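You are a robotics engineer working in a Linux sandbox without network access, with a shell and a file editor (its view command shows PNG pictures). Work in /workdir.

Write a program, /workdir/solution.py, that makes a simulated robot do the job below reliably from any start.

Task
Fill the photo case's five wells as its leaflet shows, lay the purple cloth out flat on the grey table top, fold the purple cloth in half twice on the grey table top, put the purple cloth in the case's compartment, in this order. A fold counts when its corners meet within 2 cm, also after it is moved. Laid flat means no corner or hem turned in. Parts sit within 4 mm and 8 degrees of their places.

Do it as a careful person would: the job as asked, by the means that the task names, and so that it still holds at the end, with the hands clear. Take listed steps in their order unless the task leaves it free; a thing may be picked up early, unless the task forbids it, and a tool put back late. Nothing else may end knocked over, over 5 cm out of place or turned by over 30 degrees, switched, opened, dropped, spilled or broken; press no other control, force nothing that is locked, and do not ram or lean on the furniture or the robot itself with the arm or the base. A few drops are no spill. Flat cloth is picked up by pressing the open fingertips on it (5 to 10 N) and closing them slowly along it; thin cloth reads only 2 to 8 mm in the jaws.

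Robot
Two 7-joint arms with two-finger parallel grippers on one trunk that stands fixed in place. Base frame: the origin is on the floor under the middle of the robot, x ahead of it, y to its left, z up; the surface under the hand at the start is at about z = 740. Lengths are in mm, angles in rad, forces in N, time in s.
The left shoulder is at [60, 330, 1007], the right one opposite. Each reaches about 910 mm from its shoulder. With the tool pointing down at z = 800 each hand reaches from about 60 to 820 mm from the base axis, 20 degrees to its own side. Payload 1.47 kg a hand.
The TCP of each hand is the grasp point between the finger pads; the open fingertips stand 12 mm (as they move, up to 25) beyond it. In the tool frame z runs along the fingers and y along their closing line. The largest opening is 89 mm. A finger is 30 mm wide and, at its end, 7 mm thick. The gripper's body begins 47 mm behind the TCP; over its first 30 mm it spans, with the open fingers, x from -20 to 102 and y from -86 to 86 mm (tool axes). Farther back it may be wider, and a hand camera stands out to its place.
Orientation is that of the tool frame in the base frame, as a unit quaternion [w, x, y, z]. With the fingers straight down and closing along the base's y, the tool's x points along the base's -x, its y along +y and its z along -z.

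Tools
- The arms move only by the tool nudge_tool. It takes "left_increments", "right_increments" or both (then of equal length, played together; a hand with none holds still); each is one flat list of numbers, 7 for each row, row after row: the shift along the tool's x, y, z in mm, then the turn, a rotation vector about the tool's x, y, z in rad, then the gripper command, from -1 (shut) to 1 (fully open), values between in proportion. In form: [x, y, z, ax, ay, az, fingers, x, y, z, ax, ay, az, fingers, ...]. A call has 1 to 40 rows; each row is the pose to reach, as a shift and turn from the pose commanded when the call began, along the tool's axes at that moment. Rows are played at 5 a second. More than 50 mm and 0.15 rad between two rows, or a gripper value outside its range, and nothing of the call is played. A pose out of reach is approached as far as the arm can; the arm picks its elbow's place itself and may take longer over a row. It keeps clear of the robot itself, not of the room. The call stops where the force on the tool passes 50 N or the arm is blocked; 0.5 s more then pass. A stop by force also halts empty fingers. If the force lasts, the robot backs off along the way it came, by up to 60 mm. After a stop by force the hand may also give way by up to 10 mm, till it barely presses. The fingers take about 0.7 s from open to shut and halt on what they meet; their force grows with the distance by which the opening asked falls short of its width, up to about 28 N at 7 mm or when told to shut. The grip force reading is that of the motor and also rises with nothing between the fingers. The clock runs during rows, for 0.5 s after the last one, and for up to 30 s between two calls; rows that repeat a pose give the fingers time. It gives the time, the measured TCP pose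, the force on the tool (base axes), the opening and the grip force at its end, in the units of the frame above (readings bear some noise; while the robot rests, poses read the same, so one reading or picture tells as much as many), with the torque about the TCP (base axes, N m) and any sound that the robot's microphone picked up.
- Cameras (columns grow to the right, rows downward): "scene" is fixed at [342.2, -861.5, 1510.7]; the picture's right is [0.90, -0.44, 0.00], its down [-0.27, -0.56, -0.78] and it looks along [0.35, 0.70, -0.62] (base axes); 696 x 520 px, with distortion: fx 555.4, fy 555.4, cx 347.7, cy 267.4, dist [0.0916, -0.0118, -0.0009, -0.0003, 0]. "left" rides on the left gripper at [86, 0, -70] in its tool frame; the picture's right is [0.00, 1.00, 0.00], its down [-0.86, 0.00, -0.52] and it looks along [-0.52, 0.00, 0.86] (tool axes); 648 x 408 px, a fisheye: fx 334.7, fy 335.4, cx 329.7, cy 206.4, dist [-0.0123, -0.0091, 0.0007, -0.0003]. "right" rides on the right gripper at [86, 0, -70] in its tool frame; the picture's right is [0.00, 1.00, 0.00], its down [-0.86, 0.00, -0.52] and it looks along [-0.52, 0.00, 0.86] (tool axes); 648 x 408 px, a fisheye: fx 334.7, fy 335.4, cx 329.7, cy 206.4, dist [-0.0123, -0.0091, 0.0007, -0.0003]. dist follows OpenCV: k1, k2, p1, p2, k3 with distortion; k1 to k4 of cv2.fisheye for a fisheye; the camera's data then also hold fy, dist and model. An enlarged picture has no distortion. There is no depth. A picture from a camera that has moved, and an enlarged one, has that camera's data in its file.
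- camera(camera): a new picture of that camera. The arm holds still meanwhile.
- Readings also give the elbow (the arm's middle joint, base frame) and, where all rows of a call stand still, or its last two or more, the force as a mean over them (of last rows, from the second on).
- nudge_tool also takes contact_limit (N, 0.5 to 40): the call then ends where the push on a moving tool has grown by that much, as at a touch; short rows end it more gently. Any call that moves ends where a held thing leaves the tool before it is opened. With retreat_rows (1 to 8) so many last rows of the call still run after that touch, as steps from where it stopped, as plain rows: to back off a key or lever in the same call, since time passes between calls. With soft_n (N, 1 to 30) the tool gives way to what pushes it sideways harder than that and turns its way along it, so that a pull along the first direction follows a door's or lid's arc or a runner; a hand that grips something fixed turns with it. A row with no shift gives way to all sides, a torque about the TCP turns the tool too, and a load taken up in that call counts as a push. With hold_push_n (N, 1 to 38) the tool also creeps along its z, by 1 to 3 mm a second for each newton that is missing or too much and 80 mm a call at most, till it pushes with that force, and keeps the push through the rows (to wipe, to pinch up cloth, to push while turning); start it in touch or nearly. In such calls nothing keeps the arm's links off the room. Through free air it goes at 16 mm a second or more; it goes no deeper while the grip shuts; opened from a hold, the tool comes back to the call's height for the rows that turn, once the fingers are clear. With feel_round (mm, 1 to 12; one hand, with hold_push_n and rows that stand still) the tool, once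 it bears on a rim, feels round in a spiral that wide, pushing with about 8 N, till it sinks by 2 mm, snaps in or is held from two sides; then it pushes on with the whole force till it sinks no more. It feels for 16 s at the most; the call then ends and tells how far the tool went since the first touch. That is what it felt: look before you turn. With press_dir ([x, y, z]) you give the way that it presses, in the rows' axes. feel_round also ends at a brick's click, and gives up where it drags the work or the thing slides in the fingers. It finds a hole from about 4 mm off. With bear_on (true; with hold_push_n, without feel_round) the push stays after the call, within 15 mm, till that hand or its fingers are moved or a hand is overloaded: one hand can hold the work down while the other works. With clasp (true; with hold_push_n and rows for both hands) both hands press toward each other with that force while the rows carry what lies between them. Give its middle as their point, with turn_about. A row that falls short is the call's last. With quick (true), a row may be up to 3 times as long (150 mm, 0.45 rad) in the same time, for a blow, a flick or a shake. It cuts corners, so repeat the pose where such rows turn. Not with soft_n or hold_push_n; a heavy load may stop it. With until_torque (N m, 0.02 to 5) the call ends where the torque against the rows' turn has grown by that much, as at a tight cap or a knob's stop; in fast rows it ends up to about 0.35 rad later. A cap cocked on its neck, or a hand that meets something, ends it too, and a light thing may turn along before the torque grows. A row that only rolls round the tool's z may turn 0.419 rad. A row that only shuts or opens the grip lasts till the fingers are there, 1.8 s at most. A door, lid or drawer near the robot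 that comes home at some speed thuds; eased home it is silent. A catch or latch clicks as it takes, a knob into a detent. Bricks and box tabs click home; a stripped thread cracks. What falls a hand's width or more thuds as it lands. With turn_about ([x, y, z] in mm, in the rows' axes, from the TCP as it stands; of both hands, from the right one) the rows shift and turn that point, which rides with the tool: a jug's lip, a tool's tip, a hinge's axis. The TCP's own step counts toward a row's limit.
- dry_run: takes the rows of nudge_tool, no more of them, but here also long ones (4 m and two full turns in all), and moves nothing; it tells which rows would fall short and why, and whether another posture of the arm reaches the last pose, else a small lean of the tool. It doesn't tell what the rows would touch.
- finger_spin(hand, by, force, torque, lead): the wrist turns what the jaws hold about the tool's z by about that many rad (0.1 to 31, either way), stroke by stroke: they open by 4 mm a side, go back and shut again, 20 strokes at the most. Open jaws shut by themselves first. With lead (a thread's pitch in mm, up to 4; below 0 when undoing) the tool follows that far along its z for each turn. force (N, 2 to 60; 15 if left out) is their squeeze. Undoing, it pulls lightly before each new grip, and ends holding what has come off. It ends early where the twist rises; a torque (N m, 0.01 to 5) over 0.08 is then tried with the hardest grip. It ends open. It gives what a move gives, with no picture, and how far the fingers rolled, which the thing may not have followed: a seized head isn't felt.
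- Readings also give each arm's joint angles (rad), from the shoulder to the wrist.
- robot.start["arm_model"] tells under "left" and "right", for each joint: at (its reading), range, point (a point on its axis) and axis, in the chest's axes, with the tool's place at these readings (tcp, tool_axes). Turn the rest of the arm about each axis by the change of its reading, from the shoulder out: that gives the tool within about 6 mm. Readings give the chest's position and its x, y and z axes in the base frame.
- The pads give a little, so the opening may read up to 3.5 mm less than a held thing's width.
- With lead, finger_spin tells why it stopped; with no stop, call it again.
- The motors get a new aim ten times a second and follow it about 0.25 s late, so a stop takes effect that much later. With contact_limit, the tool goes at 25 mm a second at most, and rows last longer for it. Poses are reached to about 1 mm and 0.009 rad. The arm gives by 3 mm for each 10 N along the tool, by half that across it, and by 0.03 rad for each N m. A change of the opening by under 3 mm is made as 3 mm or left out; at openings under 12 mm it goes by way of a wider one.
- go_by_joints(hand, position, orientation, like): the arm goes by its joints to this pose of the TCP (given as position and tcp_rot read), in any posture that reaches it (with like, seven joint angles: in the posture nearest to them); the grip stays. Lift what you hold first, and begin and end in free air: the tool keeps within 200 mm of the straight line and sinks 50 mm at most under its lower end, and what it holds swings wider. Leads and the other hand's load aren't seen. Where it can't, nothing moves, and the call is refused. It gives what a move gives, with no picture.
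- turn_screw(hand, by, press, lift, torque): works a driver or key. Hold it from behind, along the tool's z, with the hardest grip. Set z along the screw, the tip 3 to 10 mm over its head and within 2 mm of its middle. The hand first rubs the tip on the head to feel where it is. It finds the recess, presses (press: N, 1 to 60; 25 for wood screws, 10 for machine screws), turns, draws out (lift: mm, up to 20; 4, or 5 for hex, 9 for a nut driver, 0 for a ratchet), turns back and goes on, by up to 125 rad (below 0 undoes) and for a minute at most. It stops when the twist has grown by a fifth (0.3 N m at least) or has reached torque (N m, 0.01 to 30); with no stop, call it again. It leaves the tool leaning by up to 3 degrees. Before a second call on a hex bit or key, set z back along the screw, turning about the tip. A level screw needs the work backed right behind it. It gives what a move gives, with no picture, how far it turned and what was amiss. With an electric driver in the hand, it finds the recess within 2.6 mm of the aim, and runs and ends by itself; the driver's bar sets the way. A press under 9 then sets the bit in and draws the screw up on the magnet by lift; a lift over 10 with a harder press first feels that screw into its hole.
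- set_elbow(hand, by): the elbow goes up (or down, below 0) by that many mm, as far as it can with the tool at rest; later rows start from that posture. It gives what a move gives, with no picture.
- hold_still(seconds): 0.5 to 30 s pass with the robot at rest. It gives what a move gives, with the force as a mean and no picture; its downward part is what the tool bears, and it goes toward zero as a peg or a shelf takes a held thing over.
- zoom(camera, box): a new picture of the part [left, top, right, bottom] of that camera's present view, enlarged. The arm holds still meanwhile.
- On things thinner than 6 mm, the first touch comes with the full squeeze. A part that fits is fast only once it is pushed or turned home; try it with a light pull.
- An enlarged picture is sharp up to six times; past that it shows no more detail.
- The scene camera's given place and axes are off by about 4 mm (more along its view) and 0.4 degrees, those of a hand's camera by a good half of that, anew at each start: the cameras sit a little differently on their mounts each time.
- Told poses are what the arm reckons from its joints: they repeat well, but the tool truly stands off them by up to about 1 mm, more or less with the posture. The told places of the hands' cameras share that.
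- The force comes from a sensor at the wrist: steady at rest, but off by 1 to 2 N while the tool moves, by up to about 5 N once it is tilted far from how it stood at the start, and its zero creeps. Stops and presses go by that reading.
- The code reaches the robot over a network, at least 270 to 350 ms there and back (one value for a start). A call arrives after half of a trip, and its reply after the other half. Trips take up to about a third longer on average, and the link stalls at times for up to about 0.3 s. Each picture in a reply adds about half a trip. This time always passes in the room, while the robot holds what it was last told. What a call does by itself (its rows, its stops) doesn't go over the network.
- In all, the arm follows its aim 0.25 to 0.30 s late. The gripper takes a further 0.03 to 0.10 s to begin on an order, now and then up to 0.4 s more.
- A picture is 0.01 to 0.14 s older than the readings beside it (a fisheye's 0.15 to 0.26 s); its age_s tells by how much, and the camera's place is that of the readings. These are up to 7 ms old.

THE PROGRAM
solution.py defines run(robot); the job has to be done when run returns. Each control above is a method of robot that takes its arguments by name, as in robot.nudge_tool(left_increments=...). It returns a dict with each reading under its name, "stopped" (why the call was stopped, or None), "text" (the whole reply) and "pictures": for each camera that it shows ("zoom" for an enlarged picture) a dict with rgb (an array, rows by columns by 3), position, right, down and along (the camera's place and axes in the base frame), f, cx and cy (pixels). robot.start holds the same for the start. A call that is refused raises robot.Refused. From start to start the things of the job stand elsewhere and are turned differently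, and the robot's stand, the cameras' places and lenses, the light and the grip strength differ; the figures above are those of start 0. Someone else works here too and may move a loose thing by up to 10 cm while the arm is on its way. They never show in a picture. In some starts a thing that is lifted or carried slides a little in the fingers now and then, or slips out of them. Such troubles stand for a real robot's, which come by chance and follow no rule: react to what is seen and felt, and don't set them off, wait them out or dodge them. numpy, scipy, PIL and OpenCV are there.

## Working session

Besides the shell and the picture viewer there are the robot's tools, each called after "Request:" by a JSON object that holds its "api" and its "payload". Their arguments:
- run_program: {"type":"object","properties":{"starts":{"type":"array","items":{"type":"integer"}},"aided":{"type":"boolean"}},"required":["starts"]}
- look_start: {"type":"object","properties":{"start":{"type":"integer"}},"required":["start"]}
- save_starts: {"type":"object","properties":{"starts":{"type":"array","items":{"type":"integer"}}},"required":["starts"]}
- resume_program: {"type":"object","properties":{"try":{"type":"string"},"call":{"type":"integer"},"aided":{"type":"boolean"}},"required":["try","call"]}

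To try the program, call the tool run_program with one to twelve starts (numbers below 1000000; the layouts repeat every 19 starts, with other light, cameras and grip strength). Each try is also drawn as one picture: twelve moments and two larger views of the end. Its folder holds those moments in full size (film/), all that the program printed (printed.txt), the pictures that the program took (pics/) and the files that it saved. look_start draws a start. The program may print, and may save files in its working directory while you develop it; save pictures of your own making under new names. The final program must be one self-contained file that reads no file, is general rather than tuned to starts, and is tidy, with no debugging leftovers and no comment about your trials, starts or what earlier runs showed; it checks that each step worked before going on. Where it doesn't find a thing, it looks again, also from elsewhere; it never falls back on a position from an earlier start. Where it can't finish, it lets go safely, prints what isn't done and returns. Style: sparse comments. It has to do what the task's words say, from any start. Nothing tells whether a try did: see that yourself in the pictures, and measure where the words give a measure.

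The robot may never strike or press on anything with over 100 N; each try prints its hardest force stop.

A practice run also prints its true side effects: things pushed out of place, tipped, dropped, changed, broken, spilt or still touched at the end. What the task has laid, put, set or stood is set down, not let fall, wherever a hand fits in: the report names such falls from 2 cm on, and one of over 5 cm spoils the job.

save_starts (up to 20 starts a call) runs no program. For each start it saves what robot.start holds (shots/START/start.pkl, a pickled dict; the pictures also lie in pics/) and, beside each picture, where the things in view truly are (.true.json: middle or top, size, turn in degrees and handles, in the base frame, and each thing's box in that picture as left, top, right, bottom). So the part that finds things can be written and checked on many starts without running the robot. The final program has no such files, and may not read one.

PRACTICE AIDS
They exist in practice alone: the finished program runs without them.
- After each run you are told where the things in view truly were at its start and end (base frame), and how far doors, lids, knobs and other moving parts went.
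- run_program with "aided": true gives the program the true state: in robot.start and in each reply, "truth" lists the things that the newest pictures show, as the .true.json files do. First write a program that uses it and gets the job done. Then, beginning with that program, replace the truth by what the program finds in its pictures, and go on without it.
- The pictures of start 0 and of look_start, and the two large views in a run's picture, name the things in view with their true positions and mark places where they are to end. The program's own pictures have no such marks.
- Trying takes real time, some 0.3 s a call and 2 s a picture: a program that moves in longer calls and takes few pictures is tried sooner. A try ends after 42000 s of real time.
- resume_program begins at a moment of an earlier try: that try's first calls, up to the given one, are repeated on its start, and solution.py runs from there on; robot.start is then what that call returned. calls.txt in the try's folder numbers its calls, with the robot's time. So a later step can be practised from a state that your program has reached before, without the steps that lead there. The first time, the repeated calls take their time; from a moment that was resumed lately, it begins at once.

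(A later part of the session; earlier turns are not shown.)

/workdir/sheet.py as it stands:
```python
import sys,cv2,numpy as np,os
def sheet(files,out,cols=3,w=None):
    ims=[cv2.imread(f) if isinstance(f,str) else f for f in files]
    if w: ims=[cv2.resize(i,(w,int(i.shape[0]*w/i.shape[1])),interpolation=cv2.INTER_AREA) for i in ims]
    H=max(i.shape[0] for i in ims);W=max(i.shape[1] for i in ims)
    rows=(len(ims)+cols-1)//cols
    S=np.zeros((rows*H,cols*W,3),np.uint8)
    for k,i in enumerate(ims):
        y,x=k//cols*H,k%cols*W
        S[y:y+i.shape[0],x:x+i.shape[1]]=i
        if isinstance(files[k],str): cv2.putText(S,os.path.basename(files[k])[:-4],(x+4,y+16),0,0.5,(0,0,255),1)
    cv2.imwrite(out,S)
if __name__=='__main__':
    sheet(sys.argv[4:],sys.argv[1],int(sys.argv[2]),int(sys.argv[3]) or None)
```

```bash
cd /workdir && cat story.py; cat lx; python3 story.py '054*'; for d in runs/054*; do echo == $d; grep -E "PHASE smooth|scooped|NO SMOOTH|BITE|PIC|lifted" $d/log.txt | awk '/BITE/{p=1} p' | head -14 | tr '\n' '|' | cut -c1-500; echo; done
```

```text
"""one line per survey: story.py GLOB"""
import re,glob,sys,numpy as np
for d in sorted(glob.glob('runs/'+sys.argv[1])):
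    print('==',d); act=''; n=t=0; T=open(d+'/log.txt').read().split('\n'); out=[]
    for i,l in enumerate(T):
        m=re.match(r'\[(\d+)\].*real=[\d.]+/(\d+)',l)
        if m: n,t=int(m[1]),int(m[2])//60
        if 'left the tool' in l or 'leaves the tool' in l: act+='!slip'
        if l.startswith('  neat'): act+=l.split()[1][0]
        if l.startswith('  span'): act+='(%d)'%float(l.split()[1])
        if l.startswith('  iron'): act+='i' if 'True' in l else 'x'
        if l.startswith('  diagonals'): act+='d'
        if l.startswith('  BITE'): act+=' '.join(l.split()[1:4])
        if l.startswith('  snag'): act+='!snag'
        if 'REARRANGE' in l: act+='!RE'
        if l.startswith('PHASE'): act+={'PHASE fold the cloth':'F1','PHASE fold the cloth again':'F2','PHASE again':'AGAIN','PHASE smooth':'F1s'}.get(l,'STOW' if 'put' in l else '')
        if l.startswith(('  pinched','  lifted','  scooped')) and act.startswith(('F2','STOW')) or l.startswith('  w ') and act.startswith('F2'): act+=l.split(None,1)[1].replace(' ','')
        if l.startswith(('SUCCESS','STOPPED')): out.append(l)
        if l.startswith('survey'):
            sh=float(l.split(']')[1].split()[0]); c=T[i+1]; C=np.array(eval(c[8:c.index(']]')+2])); D=eval(c[c.index(' d ')+3:])
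            s=f'{n}/{t}m {act} {sh:.0f}'
            if sh>85: s+=' z'+','.join(str(z-741) for z in C[:,2])+f' {D[4]},{D[5]}'
            elif act.startswith('F1'): s+=f' pairs{sorted(D)[:2]}'
            elif act.startswith(('F2','STOW')): s+=f' max{max(D)}'
            out.append(s); act=''
    print(' | '.join(out))
#!/bin/bash
# lx RUN_start from to : compact log lines between call numbers
awk -v a=$2 -v b=$3 '/^\[/{n=substr($1,2)+0} n>=a && n<=b' /workdir/runs/$1/log.txt | sed 's/ real=[0-9./]*//; s/\.0\b//g; s/, /,/g; s/the force on the tool changed by as much as was asked.*/touch/' | sed -E 's/([0-9]{2,})\.[0-9]/\1/g' | cut -c1-${4:-200}
== runs/054_start104
7/0m  23 | 23/6m s(234) 66 | 42/10m s(239) 88 z0,0,0,-1 460,407 | 58/13m s 100 z0,0,0,9 484,465 | 61/13m  100 z0,0,0,9 484,465 | 73/14m d 101 z0,0,0,9 477,479 | 87/17m F1 51 pairs[8, 14] | 106/21m F2A 12.0 2.1[2.1,2.3][2.1,2.3] 47 max331 | 119/23m F1s 48 pairs[15, 30] | 132/24m F1s 48 pairs[15, 30] | 147/29m AGAINs(311) 58 | 163/33m s(319) 52 | 179/37m s(373) 63 | 194/40m s(224) 93 z2,12,0,0 450,368 | 207/42m ii 92 z3,8,0,0 447,374 | 222/45m O 100 z2,16,10,0 471,458 | 246/47m iiii 102 z0,13,10,0 478,472 | 261/50m dF1 51 | 281/53m F2B 7.6 2.1[2.1,2.1][2.1,2.1] 48 max340 | 284/53m F1s 49 pairs[3, 30] | 304/59m F2C 3.1 2.7[2.7,2.7][2.7,2.7][2.7,2.7] 26 max58 | 323/62m STOW[4.0] 26 max41 | SUCCESS False
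== runs/054_start106
6/0m  24 | 23/6m s(189) 60 | 41/10m s(168) 88 z0,0,0,-1 414,445 | 57/12m O 90 z2,1,2,18 452,427 | 72/16m O 87 z0,0,10,1 429,343 | 88/19m O(249) 90 z0,14,-6,0 475,416 | 111/22m iiii 89 z6,3,-40,0 455,399 | 127/26m O(255) 98 z0,14,11,0 480,470 | 154/29m iiii 99 z0,1,5,0 484,478 | 157/29m  99 z0,1,5,0 484,478 | 172/32m dF1 50 | 193/36m F2C 2.1 2.1[2.1,2.3][2.1,2.3] 44 max310 | 206/37m F1s 45 pairs[6, 13] | 219/38m F1s 45 pairs[6, 12] | 234/42m AGAINs(301) 95 z0,0,0,0 482,470 | 249/45m s 99 z1,27,0,0 482,458 | 265/47m dF1 50 | 283/52m F2D 0.0 0.0[0.0,3.1] 49 max348 | 298/53m F1s 49 pairs[8, 21] | 315/57m F2A 16.1 0.0[0.0,3.1] 48 max348 | 324/57m F1s!RE!RE 49 pairs[9, 20] | 345/62m F2B 10.4 2.1[2.1,2.9][2.1,2.9] 45 max318 | 361/63m F1s 46 pairs[5, 21] | 378/64m F1s 46 pairs[5, 21] | STOPPED CAP
== runs/054_start107
6/0m  22 | 23/5m s(274) 76 | 39/8m s(260) 99 z0,0,0,0 481,472 | 48/9m i 98 z0,0,-16,-1 475,474 | 63/11m s 100 z11,0,0,0 478,478 | 78/14m s 101 z5,0,0,0 481,475 | 90/16m s 98 z3,0,0,0 472,468 | 93/16m  98 z3,0,0,0 472,468 | 104/17m d 99 z3,0,0,0 463,489 | 118/20m F1 51 pairs[9, 12] | 135/26m F2D 3.4 1.9[1.9,4.2][1.9,4.2] 48 max341 | 138/26m F1s 49 pairs[8, 27] | 155/31m AGAINs(337) 48 | 172/34m s(307) 52 | 190/39m s(304) 51 | 211/44m s(298) 52 | 228/48m  23 | 241/51m s 23 | 252/53m s 23 | 269/57m s(264) 26 | 284/63m s(313) 47 | 299/67m s(205) 66 | STOPPED CAP
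== runs/054_start108
6/0m  21 | 24/7m s(215) 61 | 40/11m s(198) 87 z0,0,0,0 407,432 | 55/14m O(281) 89 z4,1,0,5 441,440 | 71/17m s 88 z3,15,8,1 443,396 | 88/21m s(298) 94 z16,11,4,5 476,462 | 103/24m s 90 z15,9,7,10 440,430 | 118/28m s 96 z16,18,3,11 476,463 | 132/33m s 98 z14,13,2,24 478,458 | 135/33m  98 z14,13,2,24 478,458 | 149/36m dF1 49 | 166/39m F2A 15.1 2.7[2.7,2.7][2.7,2.7] 43 max305 | 179/40m F1s 44 pairs[13, 29] | 192/41m F1s 45 pairs[15, 29] | 209/45m AGAINs(296) 49 | 226/50m s(303) 50 | 243/54m s(308) 49 | 261/58m s(303) 51 | 276/61m s(285) 62 | 294/66m s(122) 62 | STOPPED CAP
== runs/054_start109
6/0m  21 | 23/6m s(284) 70 | 44/10m s(289) 93 z0,13,-3,0 459,439 | 57/11m i 95 z0,13,-5,0 458,446 | 74/15m O 99 z10,13,11,10 480,462 | 102/17m iiii 100 z5,11,9,10 484,475 | 111/18m  100 z5,11,9,10 484,475 | 131/21m dF1 50 | 155/26m F2B 10.5 2.7[2.7,5.1][2.7,5.1] 44 max309 | 175/28m F1s 45 pairs[14, 28] | 197/29m F1s 46 pairs[14, 27] | 215/33m AGAINs(301) 49 | 237/37m s(301) 50 | 256/41m s(296) 57 | 274/45m s(346) 59 | 293/48m s(294) 96 z0,0,0,-9 474,442 | 306/48m xi 96 z0,0,0,-9 474,443 | 324/52m s(303) 92 z0,7,0,0 473,433 | 342/55m s 91 z0,11,0,0 475,428 | 355/56m i 90 z0,11,0,0 475,428 | 374/59m s 97 z0,0,0,0 475,447 | 392/61m ii 98 z0,0,0,0 475,450 | 410/64m O(300) 90 z12,1,11,11 452,425 | 429/67m O(303) 98 z0,0,0,1 477,449 | STOPPED CAP
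== runs/054_start110
6/0m  26 | 23/6m s(163) 55 | 38/9m s(199) 74 | 54/14m s(274) 100 z0,0,0,0 477,446 | 62/15m i 101 z0,0,0,0 477,447 | 78/18m O(280) 91 z3,1,6,15 425,438 | 106/20m iiii 93 z1,1,5,15 441,452 | 121/23m s 101 z8,15,0,21 476,463 | 124/24m  101 z8,15,0,21 476,463 | 145/28m dF1!RE 51 | 163/32m F2C 2.5 2.5[2.5,1.9][2.5,1.9] 45 max322 | 168/33m F1s 45 pairs[25, 30] | 176/33m F1s 46 pairs[25, 30] | 196/38m AGAINs(292) 49 | 213/41m s(317) 47 | 228/44m s(300) 99 z0,13,2,0 472,452 | 244/45m ii 101 z0,13,2,4 472,469 | 256/46m d 101 z0,13,0,4 487,463 | 275/49m F1!RE 51 pairs[6, 14] | 293/53m F2D 4.0 1.9[1.9,1.9][1.9,1.9] 46 max329 | 304/54m F1s!RE 46 pairs[8, 28] | 310/54m F1s 46 pairs[8, 28] | 328/58m AGAINs(313) 50 | 348/61m s(316) 50 | 365/64m s(309) 50 | STOPPED CAP
== runs/054_start111
6/0m  21 | 19/2m s!slip 22 | 34/7m s(236) 58 | 49/10m s(217) 83 | 65/14m s(293) 98 z0,-1,0,0 475,399 | 79/16m ii 100 z0,-1,0,0 484,403 | 95/19m O 93 z1,0,2,1 448,430 | 119/21m iiii 104 z0,0,1,13 487,469 | 122/21m  104 z0,0,1,13 487,469 | 133/22m d 105 z1,0,2,9 485,481 | 149/26m F1 52 pairs[2, 13] | 168/31m F2D 4.3 1.9[1.9,5.2][1.9,5.2] 49 max327 | 181/32m F1s 50 pairs[5, 13] | 198/36m F2A 12.8 2.9[2.9,4.3][2.9,4.3] 48 max329 | 211/37m F1s 49 pairs[3, 12] | 228/40m F2B 10.0 2.4[2.4,4.8][2.4,4.8] 44 max309 | 241/41m F1s 45 pairs[2, 11] | 254/42m F1s 45 pairs[2, 12] | 269/47m AGAINs(300) 54 | 285/50m s(324) 102 z2,0,5,-18 483,467 | 301/53m O 103 z11,12,0,9 483,465 | 329/56m iiii 104 z8,9,0,7 488,480 | 344/58m dF1 52 | 363/62m F2C 1.9 1.9[1.9,2.9][1.9,2.9] 49 max324 | 376/63m F1s 50 pairs[5, 10] | STOPPED CAP
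== runs/054_start112
6/0m  22 | 22/7m s(222) 67 | 38/10m s(258) 92 z3,0,0,0 437,417 | 52/12m ii 97 z0,0,0,0 439,414 | 66/15m O 103 z6,10,10,27 482,437 | 91/17m iiii 104 z3,8,7,21 483,470 | 95/17m  104 z3,8,7,21 483,470 | 110/20m dF1 52 | 129/24m F2A 16.3 2.7[2.7,2.7][2.7,2.7] 45 max311 | 146/25m F1s 46 pairs[6, 25] | 163/27m F1s 46 pairs[6, 24] | 181/31m AGAINs(314) 42 | 201/35m s(278) 41 | 217/39m s(304) 68 | 233/42m s(314) 90 z25,9,6,25 447,430 | 250/46m s(311) 103 z0,10,0,0 479,480 | 264/48m dF1 52 | 283/52m F2B 10.9 2.0[2.0,2.0][2.0,2.0] 47 max335 | 293/52m F1s 47 pairs[6, 8] | 303/53m F1s 47 pairs[6, 8] | 320/57m AGAINs(318) 44 | 343/61m s(295) 46 | 361/65m s(290) 52 | STOPPED CAP
== runs/054_start114
6/0m  25 | 23/6m s(125) 41 | 38/9m s(279) 100 z12,0,0,0 477,434 | 46/10m i 101 z12,0,0,0 477,433 | 61/13m s(276) 101 z9,0,0,0 477,459 | 70/14m i 102 z9,0,0,0 477,467 | 84/17m O 102 z3,22,8,22 474,437 | 109/19m iiii 103 z0,7,8,17 482,468 | 112/19m  103 z0,7,8,17 482,468 | 126/22m dF1 51 | 144/27m F2C 3.3 3.3[3.3,2.0][3.3,2.0] 48 max325 | 160/28m F1s 48 pairs[18, 21] | 177/30m F1s 49 pairs[17, 21] | 195/33m AGAINs(299) 46 | 212/37m s(303) 47 | 230/40m s(306) 48 | 248/43m s(311) 50 | 266/46m  25 | 283/51m s(276) 49 | 299/55m s(198) 81 | 315/59m s(292) 98 z15,0,0,-12 463,432 | 334/60m iii 100 z15,0,0,0 468,411 | 351/63m O(311) 101 z0,19,18,11 468,425 | 375/66m iiii 103 z0,24,11,10 480,443 | STOPPED CAP
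== runs/054_start116
7/0m  29 | 24/6m s(174) 57 | 39/10m s(182) 68 | 55/13m s(312) 101 z0,0,0,0 484,476 | 58/13m  102 z0,0,0,0 484,476 | 69/14m d 103 z0,0,0,0 479,489 | 84/17m F1 52 pairs[3, 8] | 104/20m F2A 13.6 3.5[3.5,2.0][3.5,2.0] 46 max314 | 107/20m F1s 46 pairs[5, 6] | 124/25m AGAINs(308) 53 | 142/29m s(282) 47 | 161/33m s(310) 55 | 173/34m s!slip 53 | 190/38m s(106) 75 | 206/42m s(300) 98 z3,0,0,0 483,439 | 215/43m i 102 z3,0,0,0 484,437 | 229/46m O 92 z0,22,2,0 453,418 | 254/48m iiii 103 z0,17,7,8 486,472 | 266/49m d 104 z0,17,7,8 484,481 | 281/52m F1 51 pairs[1, 22] | 300/56m F2B 9.9 2.0[2.0,4.4][2.0,4.4] 47 max324 | 313/57m F1s 48 pairs[3, 30] | 326/58m F1s 48 pairs[3, 29] | 346/63m F2C 3.5 3.5[3.5,2.9][3.5,2.9][3.5,2.9] 26 max63 | 363/65m STOW[3.3] 26 max13 | SUCCESS True
== runs/054_start119
6/0m  24 | 23/6m s(213) 52 | 38/10m s(235) 92 z0,2,0,0 393,452 | 57/12m iii 95 z0,0,2,-1 396,480 | 72/15m O 100 z12,0,0,12 470,469 | 95/17m iiii 102 z5,0,0,11 479,475 | 99/17m  101 z5,0,0,11 479,475 | 114/20m dF1 51 | 135/25m F2D 4.3 4.3[4.3,3.6][4.3,3.6] 50 max343 | 148/27m F1s 51 pairs[8, 12] | 165/31m F2A 13.2 4.3[4.3,3.1][4.3,3.1] 49 max332 | 178/32m F1s 50 pairs[7, 12] | 196/36m F2B 8.4 4.3[4.3,4.8][4.3,4.8] 43 max309 | 209/37m F1s 44 pairs[8, 11] | 223/38m F1s 45 pairs[8, 12] | 238/42m AGAINs(298) 100 z12,0,0,19 475,467 | 246/42m i 100 z12,0,-13,14 472,472 | 257/44m d 96 z5,0,-19,14 478,455 | 272/47m s 100 z10,0,0,13 479,469 | 286/50m F1 51 pairs[8, 19] | 305/55m F2C 1.9 1.9[1.9,1.9][1.9,1.9] 48 max344 | 320/57m F1s 51 pairs[5, 18] | 340/62m F2D 3.1 3.1[3.1,4.3][3.1,4.3][2.9,4.0] 27 max36 | 361/64m STOW[2.9] 26 max25 | SUCCESS True
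== runs/054_start121
6/0m  22 | 23/6m s(221) 62 | 38/9m s(251) 83 | 53/13m s(277) 97 z0,0,0,0 485,421 | 66/14m i 100 z0,0,0,12 485,424 | 82/17m O(277) 90 z1,2,-9,3 452,406 | 99/20m s(270) 90 z1,7,2,0 449,438 | 107/21m i 90 z1,8,2,-5 450,438 | 124/25m O(266) 91 z8,12,23,6 434,433 | 149/28m iiii 92 z7,10,6,5 443,434 | 165/32m s 90 z0,6,6,5 429,424 | 181/35m s(262) 90 z0,10,9,4 438,434 | 197/39m s(279) 89 z7,12,11,6 434,421 | 215/42m s 78 | 231/45m s(297) 90 z0,0,18,19 427,413 | 247/49m O(292) 91 z2,1,3,0 453,424 | 270/51m iiii 92 z2,1,-8,0 459,433 | 284/54m s 101 z11,14,11,0 483,463 | 287/54m  101 z11,14,11,0 483,463 | 303/57m dF1 51 | 322/61m F2B 9.7 2.0[2.0,4.8][2.0,4.8] 46 max312 | 335/62m F1s 47 pairs[7, 24] | 348/63m F1s 47 pairs[7, 24] | 365/67m AGAINs(304) 48 | STOPPED CAP
== runs/054_start104
  BITE A 12.0 2.1 9.7|  lifted [2.1, 2.3]|  PIC 97|PHASE smooth|  scooped [2.3, 0.0]|PHASE smooth|  scooped [2.3, 0.0]|  lifted [2.3, 2.3]|  lifted [2.3, 2.1]|  lifted [2.3, 2.3]|  lifted [2.1, 2.3]|  lifted [2.1, 2.3]|  lifted [2.3, 2.3]|  BITE B 7.6 2.1 6.9|

== runs/054_start106
  BITE C 2.1 2.1 4.8|  lifted [2.1, 2.3]|  PIC 185|PHASE smooth|  scooped [0.0, 2.3]|PHASE smooth|  scooped [0.0, 2.3]|  lifted [2.1, 2.1]|  lifted [2.3, 2.3]|  lifted [2.3, 2.3]|  BITE D 0.0 0.0 5.9|PHASE smooth|  scooped [0.0, 0.0]|  BITE A 16.1 0.0 12.8|

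== runs/054_start107
  BITE D 3.4 1.9 4.1|  lifted [1.9, 4.2]|  PIC 127|PHASE smooth|NO SMOOTH|  lifted [1.9, 2.3]|  lifted [1.9, 1.9]|  lifted [2.7, 2.3]|  lifted [1.9, 7.2]|  lifted [1.9]|  lifted [1.9, 2.3]|  lifted [2.3, 2.3]|  lifted [2.7, 1.9]|

== runs/054_start108
  BITE A 15.1 2.7 9.2|  lifted [2.7, 2.7]|  PIC 158|PHASE smooth|  scooped [0.0, 0.0]|PHASE smooth|  scooped [0.0, 0.0]|  lifted [2.4, 2.4]|  lifted [3.6, 2.7]|  lifted [2.4, 2.0]|  lifted [3.2, 2.4]|  lifted [2.0, 2.0]|  lifted [2.0, 2.4]|  lifted [2.4, 2.4]|

== runs/054_start109
  BITE B 10.5 2.7 6.8|  lifted [2.7, 5.1]|  PIC 144|PHASE smooth|  scooped [0.0, 0.0]|PHASE smooth|  scooped [0.0, 0.0]|  lifted [2.7, 2.7]|  lifted [13.3, 2.4]|  lifted [2.0, 2.4]|  lifted [2.4, 11.2]|  lifted [11.9, 2.4]|  lifted [2.0, 2.4]|  lifted [2.7, 12.9]|

== runs/054_start110
  BITE C 2.5 2.5 3.4|  lifted [2.5, 1.9]|  PIC 155|PHASE smooth|PHASE smooth|  lifted [3.7, 1.6]|  lifted [1.9, 2.8]|  lifted [11.2, 1.9]|  lifted [2.5, 1.9]|  BITE D 4.0 1.9 3.8|  lifted [1.9, 1.9]|  PIC 285|PHASE smooth|PHASE smooth|

== runs/054_start111
  BITE D 4.3 1.9 6.9|  lifted [1.9, 5.2]|  PIC 160|PHASE smooth|  scooped [0.0, 0.0]|  BITE A 12.8 2.9 9.4|  lifted [2.9, 4.3]|  PIC 190|PHASE smooth|  scooped [0.0, 0.0]|  BITE B 10.0 2.4 7.0|  lifted [2.4, 4.8]|  PIC 220|PHASE smooth|

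== runs/054_start112
  BITE A 16.3 2.7 8.7|  lifted [2.7, 2.7]|  PIC 121|PHASE smooth|  scooped [0.0, 0.0]|PHASE smooth|  scooped [0.0, 0.0]|  lifted [2.4, 10.9]|  lifted [2.4, 2.4]|  lifted [2.4, 2.4]|  lifted [12.9, 2.4]|  lifted [2.0, 2.0]|  lifted [2.0, 2.4]|  BITE B 10.9 2.0 6.5|

== runs/054_start114
  BITE C 3.3 3.3 6.0|  lifted [3.3, 2.0]|  PIC 136|PHASE smooth|  scooped [0.0, 0.0]|PHASE smooth|  scooped [0.0, 0.0]|  lifted [2.0, 3.6]|  lifted [2.3, 2.0]|  lifted [3.3, 12.5]|  lifted [12.9, 2.3]|  lifted [2.0]|  lifted [2.3, 4.3]|  lifted [2.0, 2.0]|

== runs/054_start116
  BITE A 13.6 3.5 9.1|  lifted [3.5, 2.0]|  PIC 95|PHASE smooth|NO SMOOTH|  lifted [4.8, 2.4]|  lifted [2.0, 2.0]|  lifted [12.1, 2.0]|  lifted [2.0, 2.0]|  lifted [2.0, 2.0]|  lifted [2.0, 2.0]|  lifted [2.4, 2.0]|  BITE B 9.9 2.0 6.4|  lifted [2.0, 4.4]|

== runs/054_start119
  BITE D 4.3 4.3 7.2|  lifted [4.3, 3.6]|  PIC 127|PHASE smooth|  scooped [0.0, 0.0]|  BITE A 13.2 4.3 9.8|  lifted [4.3, 3.1]|  PIC 157|PHASE smooth|  scooped [0.0, 0.0]|  BITE B 8.4 4.3 6.6|  lifted [4.3, 4.8]|  PIC 188|PHASE smooth|

== runs/054_start121
  BITE B 9.7 2.0 7.1|  lifted [2.0, 4.8]|  PIC 314|PHASE smooth|  scooped [0.0, 0.0]|PHASE smooth|  scooped [0.0, 0.0]|  lifted [2.4, 2.0]|
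```

```bash
cd /workdir && cat show.py && grep -H -E "PIC" runs/054*/log.txt | sed 's/runs.054_start//; s/.log.txt:  PIC /:/' | tr '\n' ' '
```

```text
"""show.py cols width RUN_start:n ..."""
import sys,pickle,cv2,numpy as np
from sheet import sheet
ims=[]
for a in sys.argv[3:]:
    r,n=a.split(':'); r,s=r.split('_'); q=pickle.load(open(f'runs/{int(r):03d}_start{s}/pk/{int(n):03d}.pkl','rb'))
    im=cv2.imdecode(q['rgb'],1)[:,:,::-1].copy(); cv2.putText(im,a,(5,24),0,.8,(0,0,255),2); ims.append(im)
sheet(ims,'v/a.png',int(sys.argv[1]),int(sys.argv[2]))
104:97 104:272 104:294 106:185 106:336 107:127 108:158 109:144 110:155 110:285 111:160 111:190 111:220 111:355 111:385 112:121 112:275 114:136 116:95 116:291 116:336 119:127 119:157 119:188 119:297 119:331 121:314 
```

```bash
cd /workdir && python3 show.py 6 320 $(for p in 104:97 104:272 104:294 106:185 106:336 107:127 108:158 109:144 110:155 110:285 111:160 111:190 111:220 112:121 112:275 114:136 116:95 116:291 116:336 119:127 119:157 119:188 119:297 119:331; do echo 54_$p; done)
```

```text
(no output)
```

View /workdir/v/a.png

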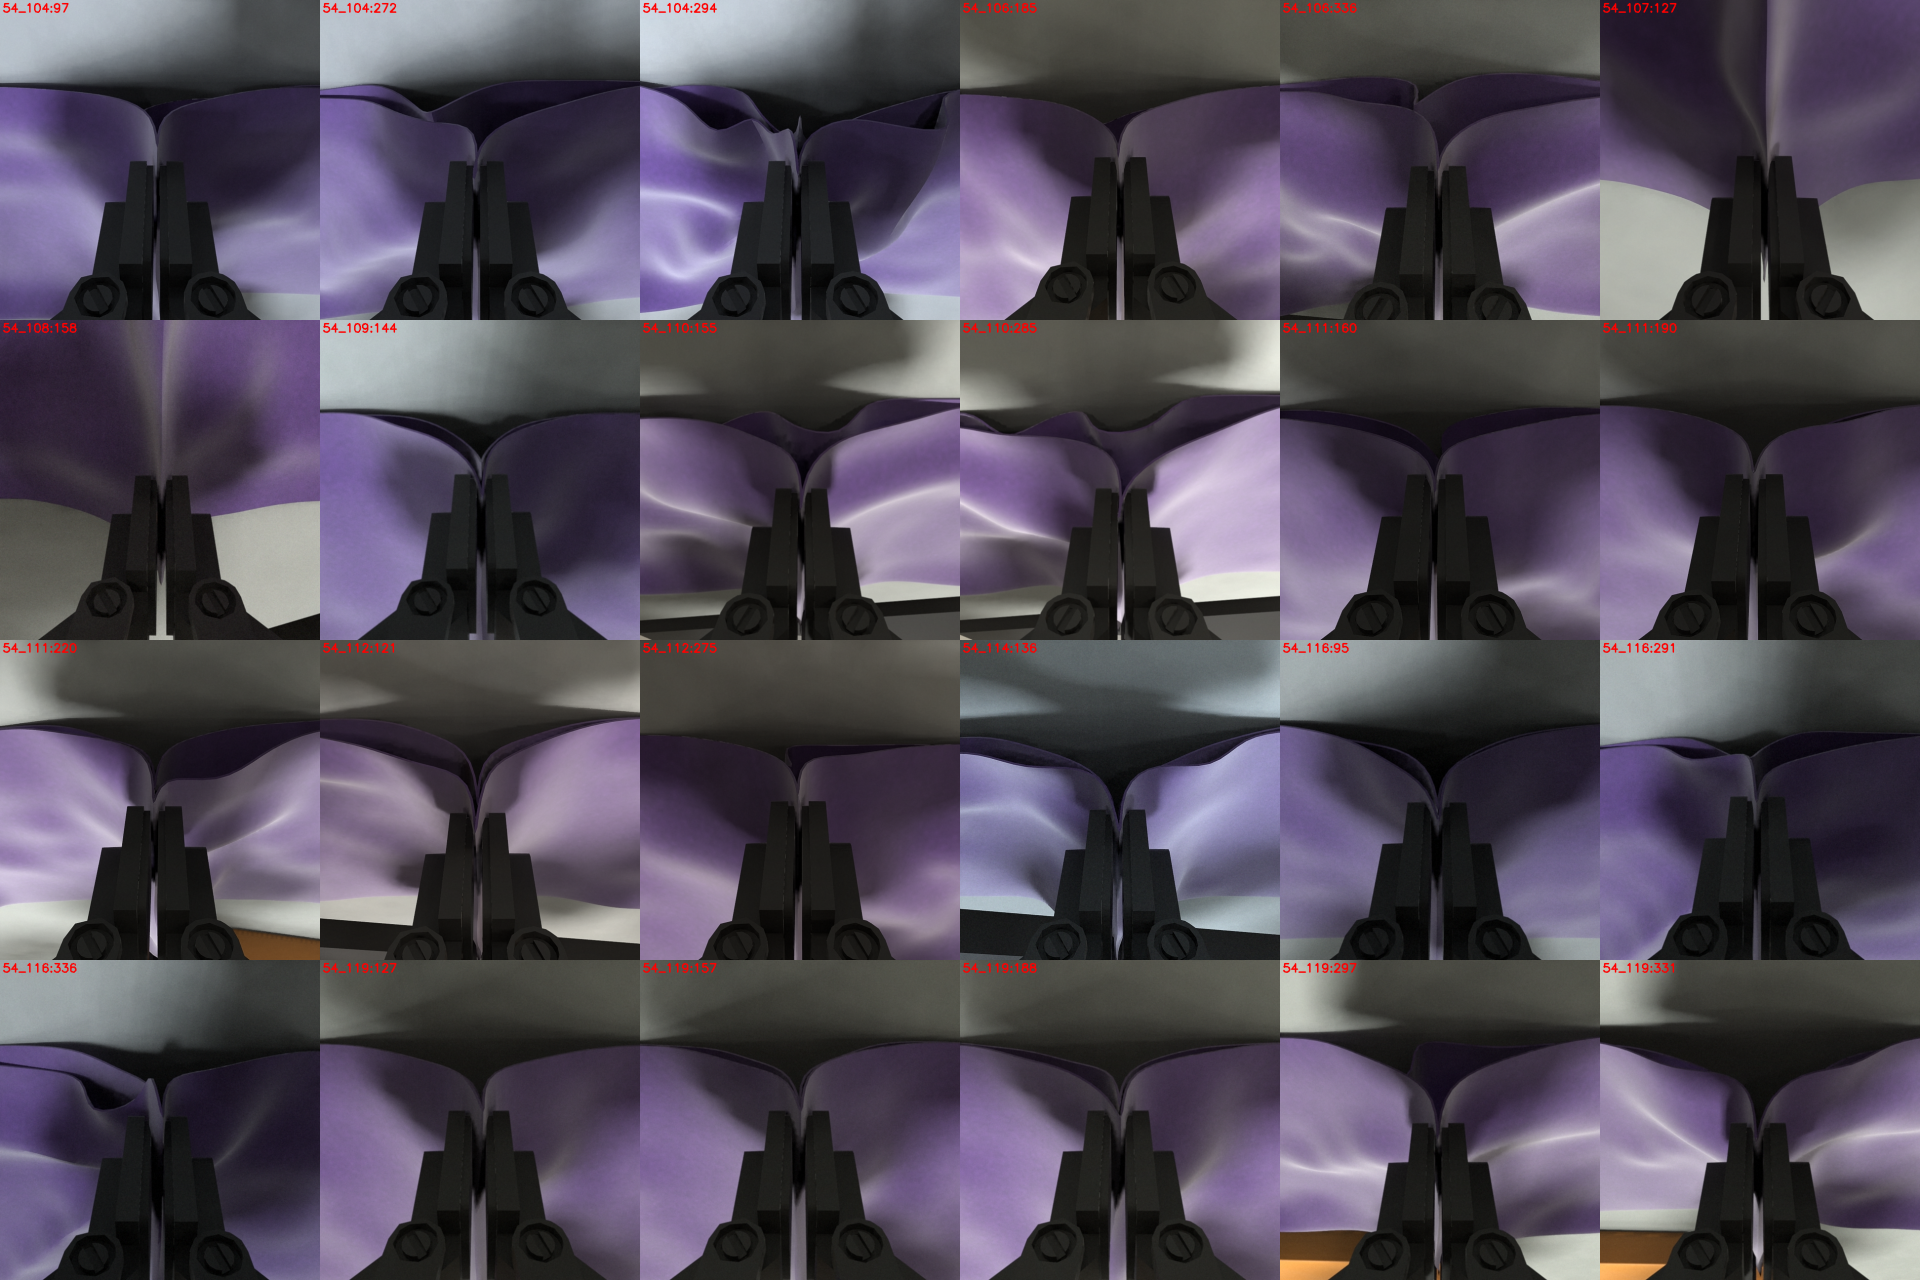

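```bash
cd /workdir; cat surveys.py folds.py; python3 surveys.py '054*' 200 0 9
```

```text
"""surveys.py RUNGLOB size [first last]: one row per start"""
exec(open('dev.py').read())
rows=[]; S=int(sys.argv[2]); sl=slice(*map(int,sys.argv[3:5])) if len(sys.argv)>4 else slice(int(sys.argv[3]),None) if len(sys.argv)>3 else slice(None)
for d in sorted(sum((glob.glob(f'runs/{g}') for g in sys.argv[1].split(',')),[]),key=lambda d:(d[5:8],int(d.split('start')[-1]))):
    ims=[]; L=open(d+'/log.txt').read().split('\n')
    for a,l in zip(L,L[1:]):
        if not l.startswith('survey'): continue
        v=load(f"{d}/pk/{int(a[1:a.index(']')]):03d}.pkl")
        c=v.on_plane(v.size/2,742)[:2]; r=max(norm(v.on_plane(v.size*[0,.5],742)[:2]-c),150)
        g=np.linspace(r,-r,2*S); P=at(np.dstack(np.meshgrid(c[0]+g,c[1]+g,indexing='ij')),742)
        im=cv2.remap(v.rgb[:,:,::-1].copy(),np.float32(v.project(P)),None,cv2.INTER_LINEAR); im=np.uint8(255*(im/255)**0.8)
        if 'purple cloth' in v.truth:
            for q in v.truth['purple cloth']['own_corners']: cv2.circle(im,(int(S-(q[1]-c[1])/r*S),int(S-(q[0]-c[0])/r*S)),4,(0,255,0),-1)
        im=cv2.resize(im,(S,S),interpolation=cv2.INTER_AREA); cv2.putText(im,f"{d.split('start')[-1]}:{v.n}",(2,12),0,.45,(0,0,255),1); ims.append(im)
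    rows.append(ims[sl])
n=max(map(len,rows)); rows=[r+[np.zeros((S,S,3),np.uint8)]*(n-len(r)) for r in rows]
cv2.imwrite('v/a.png',np.hstack([np.vstack(r) for r in rows]) if len(rows)>n else np.vstack([np.hstack(r) for r in rows]))
"""folds.py RUNGLOB : one line per fold/stow attempt"""
import sys,glob,re,numpy as np
for d in sorted(sum((glob.glob('runs/'+g) for g in sys.argv[1].split(',')),[])):
    L=open(d+'/log.txt').read().split('\n'); n=0; cur=None; out=[]; rounds=0
    for l in L:
        if l.startswith('['):
            n=int(l[1:l.index(']')])
            if cur is not None and '!!' in l and 'as was asked' not in l and 'stopped' in l: cur.append('!'+('left' if 'left the tool' in l else l[l.index('stopped'):][:70]))
            if cur is not None and ('set_elbow' in l or 'go_by' in l): cur.append('E')
        elif l.startswith('PHASE'):
            if cur: out.append(' '.join(cur))
            k={'fold the cloth':'F1','fold the cloth again':'  F2','put the cloth in the compartment':'    ST'}.get(l[6:])
            cur=[f'{k}@{n}'+(f' r{rounds}' if k=='F1' else '')] if k else None; rounds=0
        elif l.startswith('survey') and cur is None: rounds+=1
        elif l.startswith(('STOPPED','END','Trace')): 
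            if cur: out.append(' '.join(cur))
            cur=None; out.append(l+(f' r{rounds}' if rounds else ''))
        elif cur is not None:
            s=l.strip().replace('.0,',',').replace('.0]',']').replace(', ',',').replace("'",'')
            if s.startswith('way'): cur.append(re.sub(r' \[\[.*','',s[4:]) if len(sys.argv)>2 else s.split()[1])
            elif s.startswith(('pinched','w ','scooped','lifted','TENT')): cur.append(s[0]+s.split()[1])
            elif s.startswith('stow'): cur.append(' '.join(s.split()[1:4]))
            elif s.startswith('true'): true=s
            elif s.startswith('survey'): cur.append(f'>{n}'); sv=1
            elif s.startswith(('oblong','inside')): cur.append(re.sub(r'\.\d+','',s).replace('oblong ','o'))
            if s.startswith('true') and cur[-1].startswith('>'): cur.append('d'+s.split(' d ')[1]+' top'+s.split()[3][:3])
    if cur: out.append(' '.join(cur))
    print('==',d[5:]); print('\n'.join(out))
```

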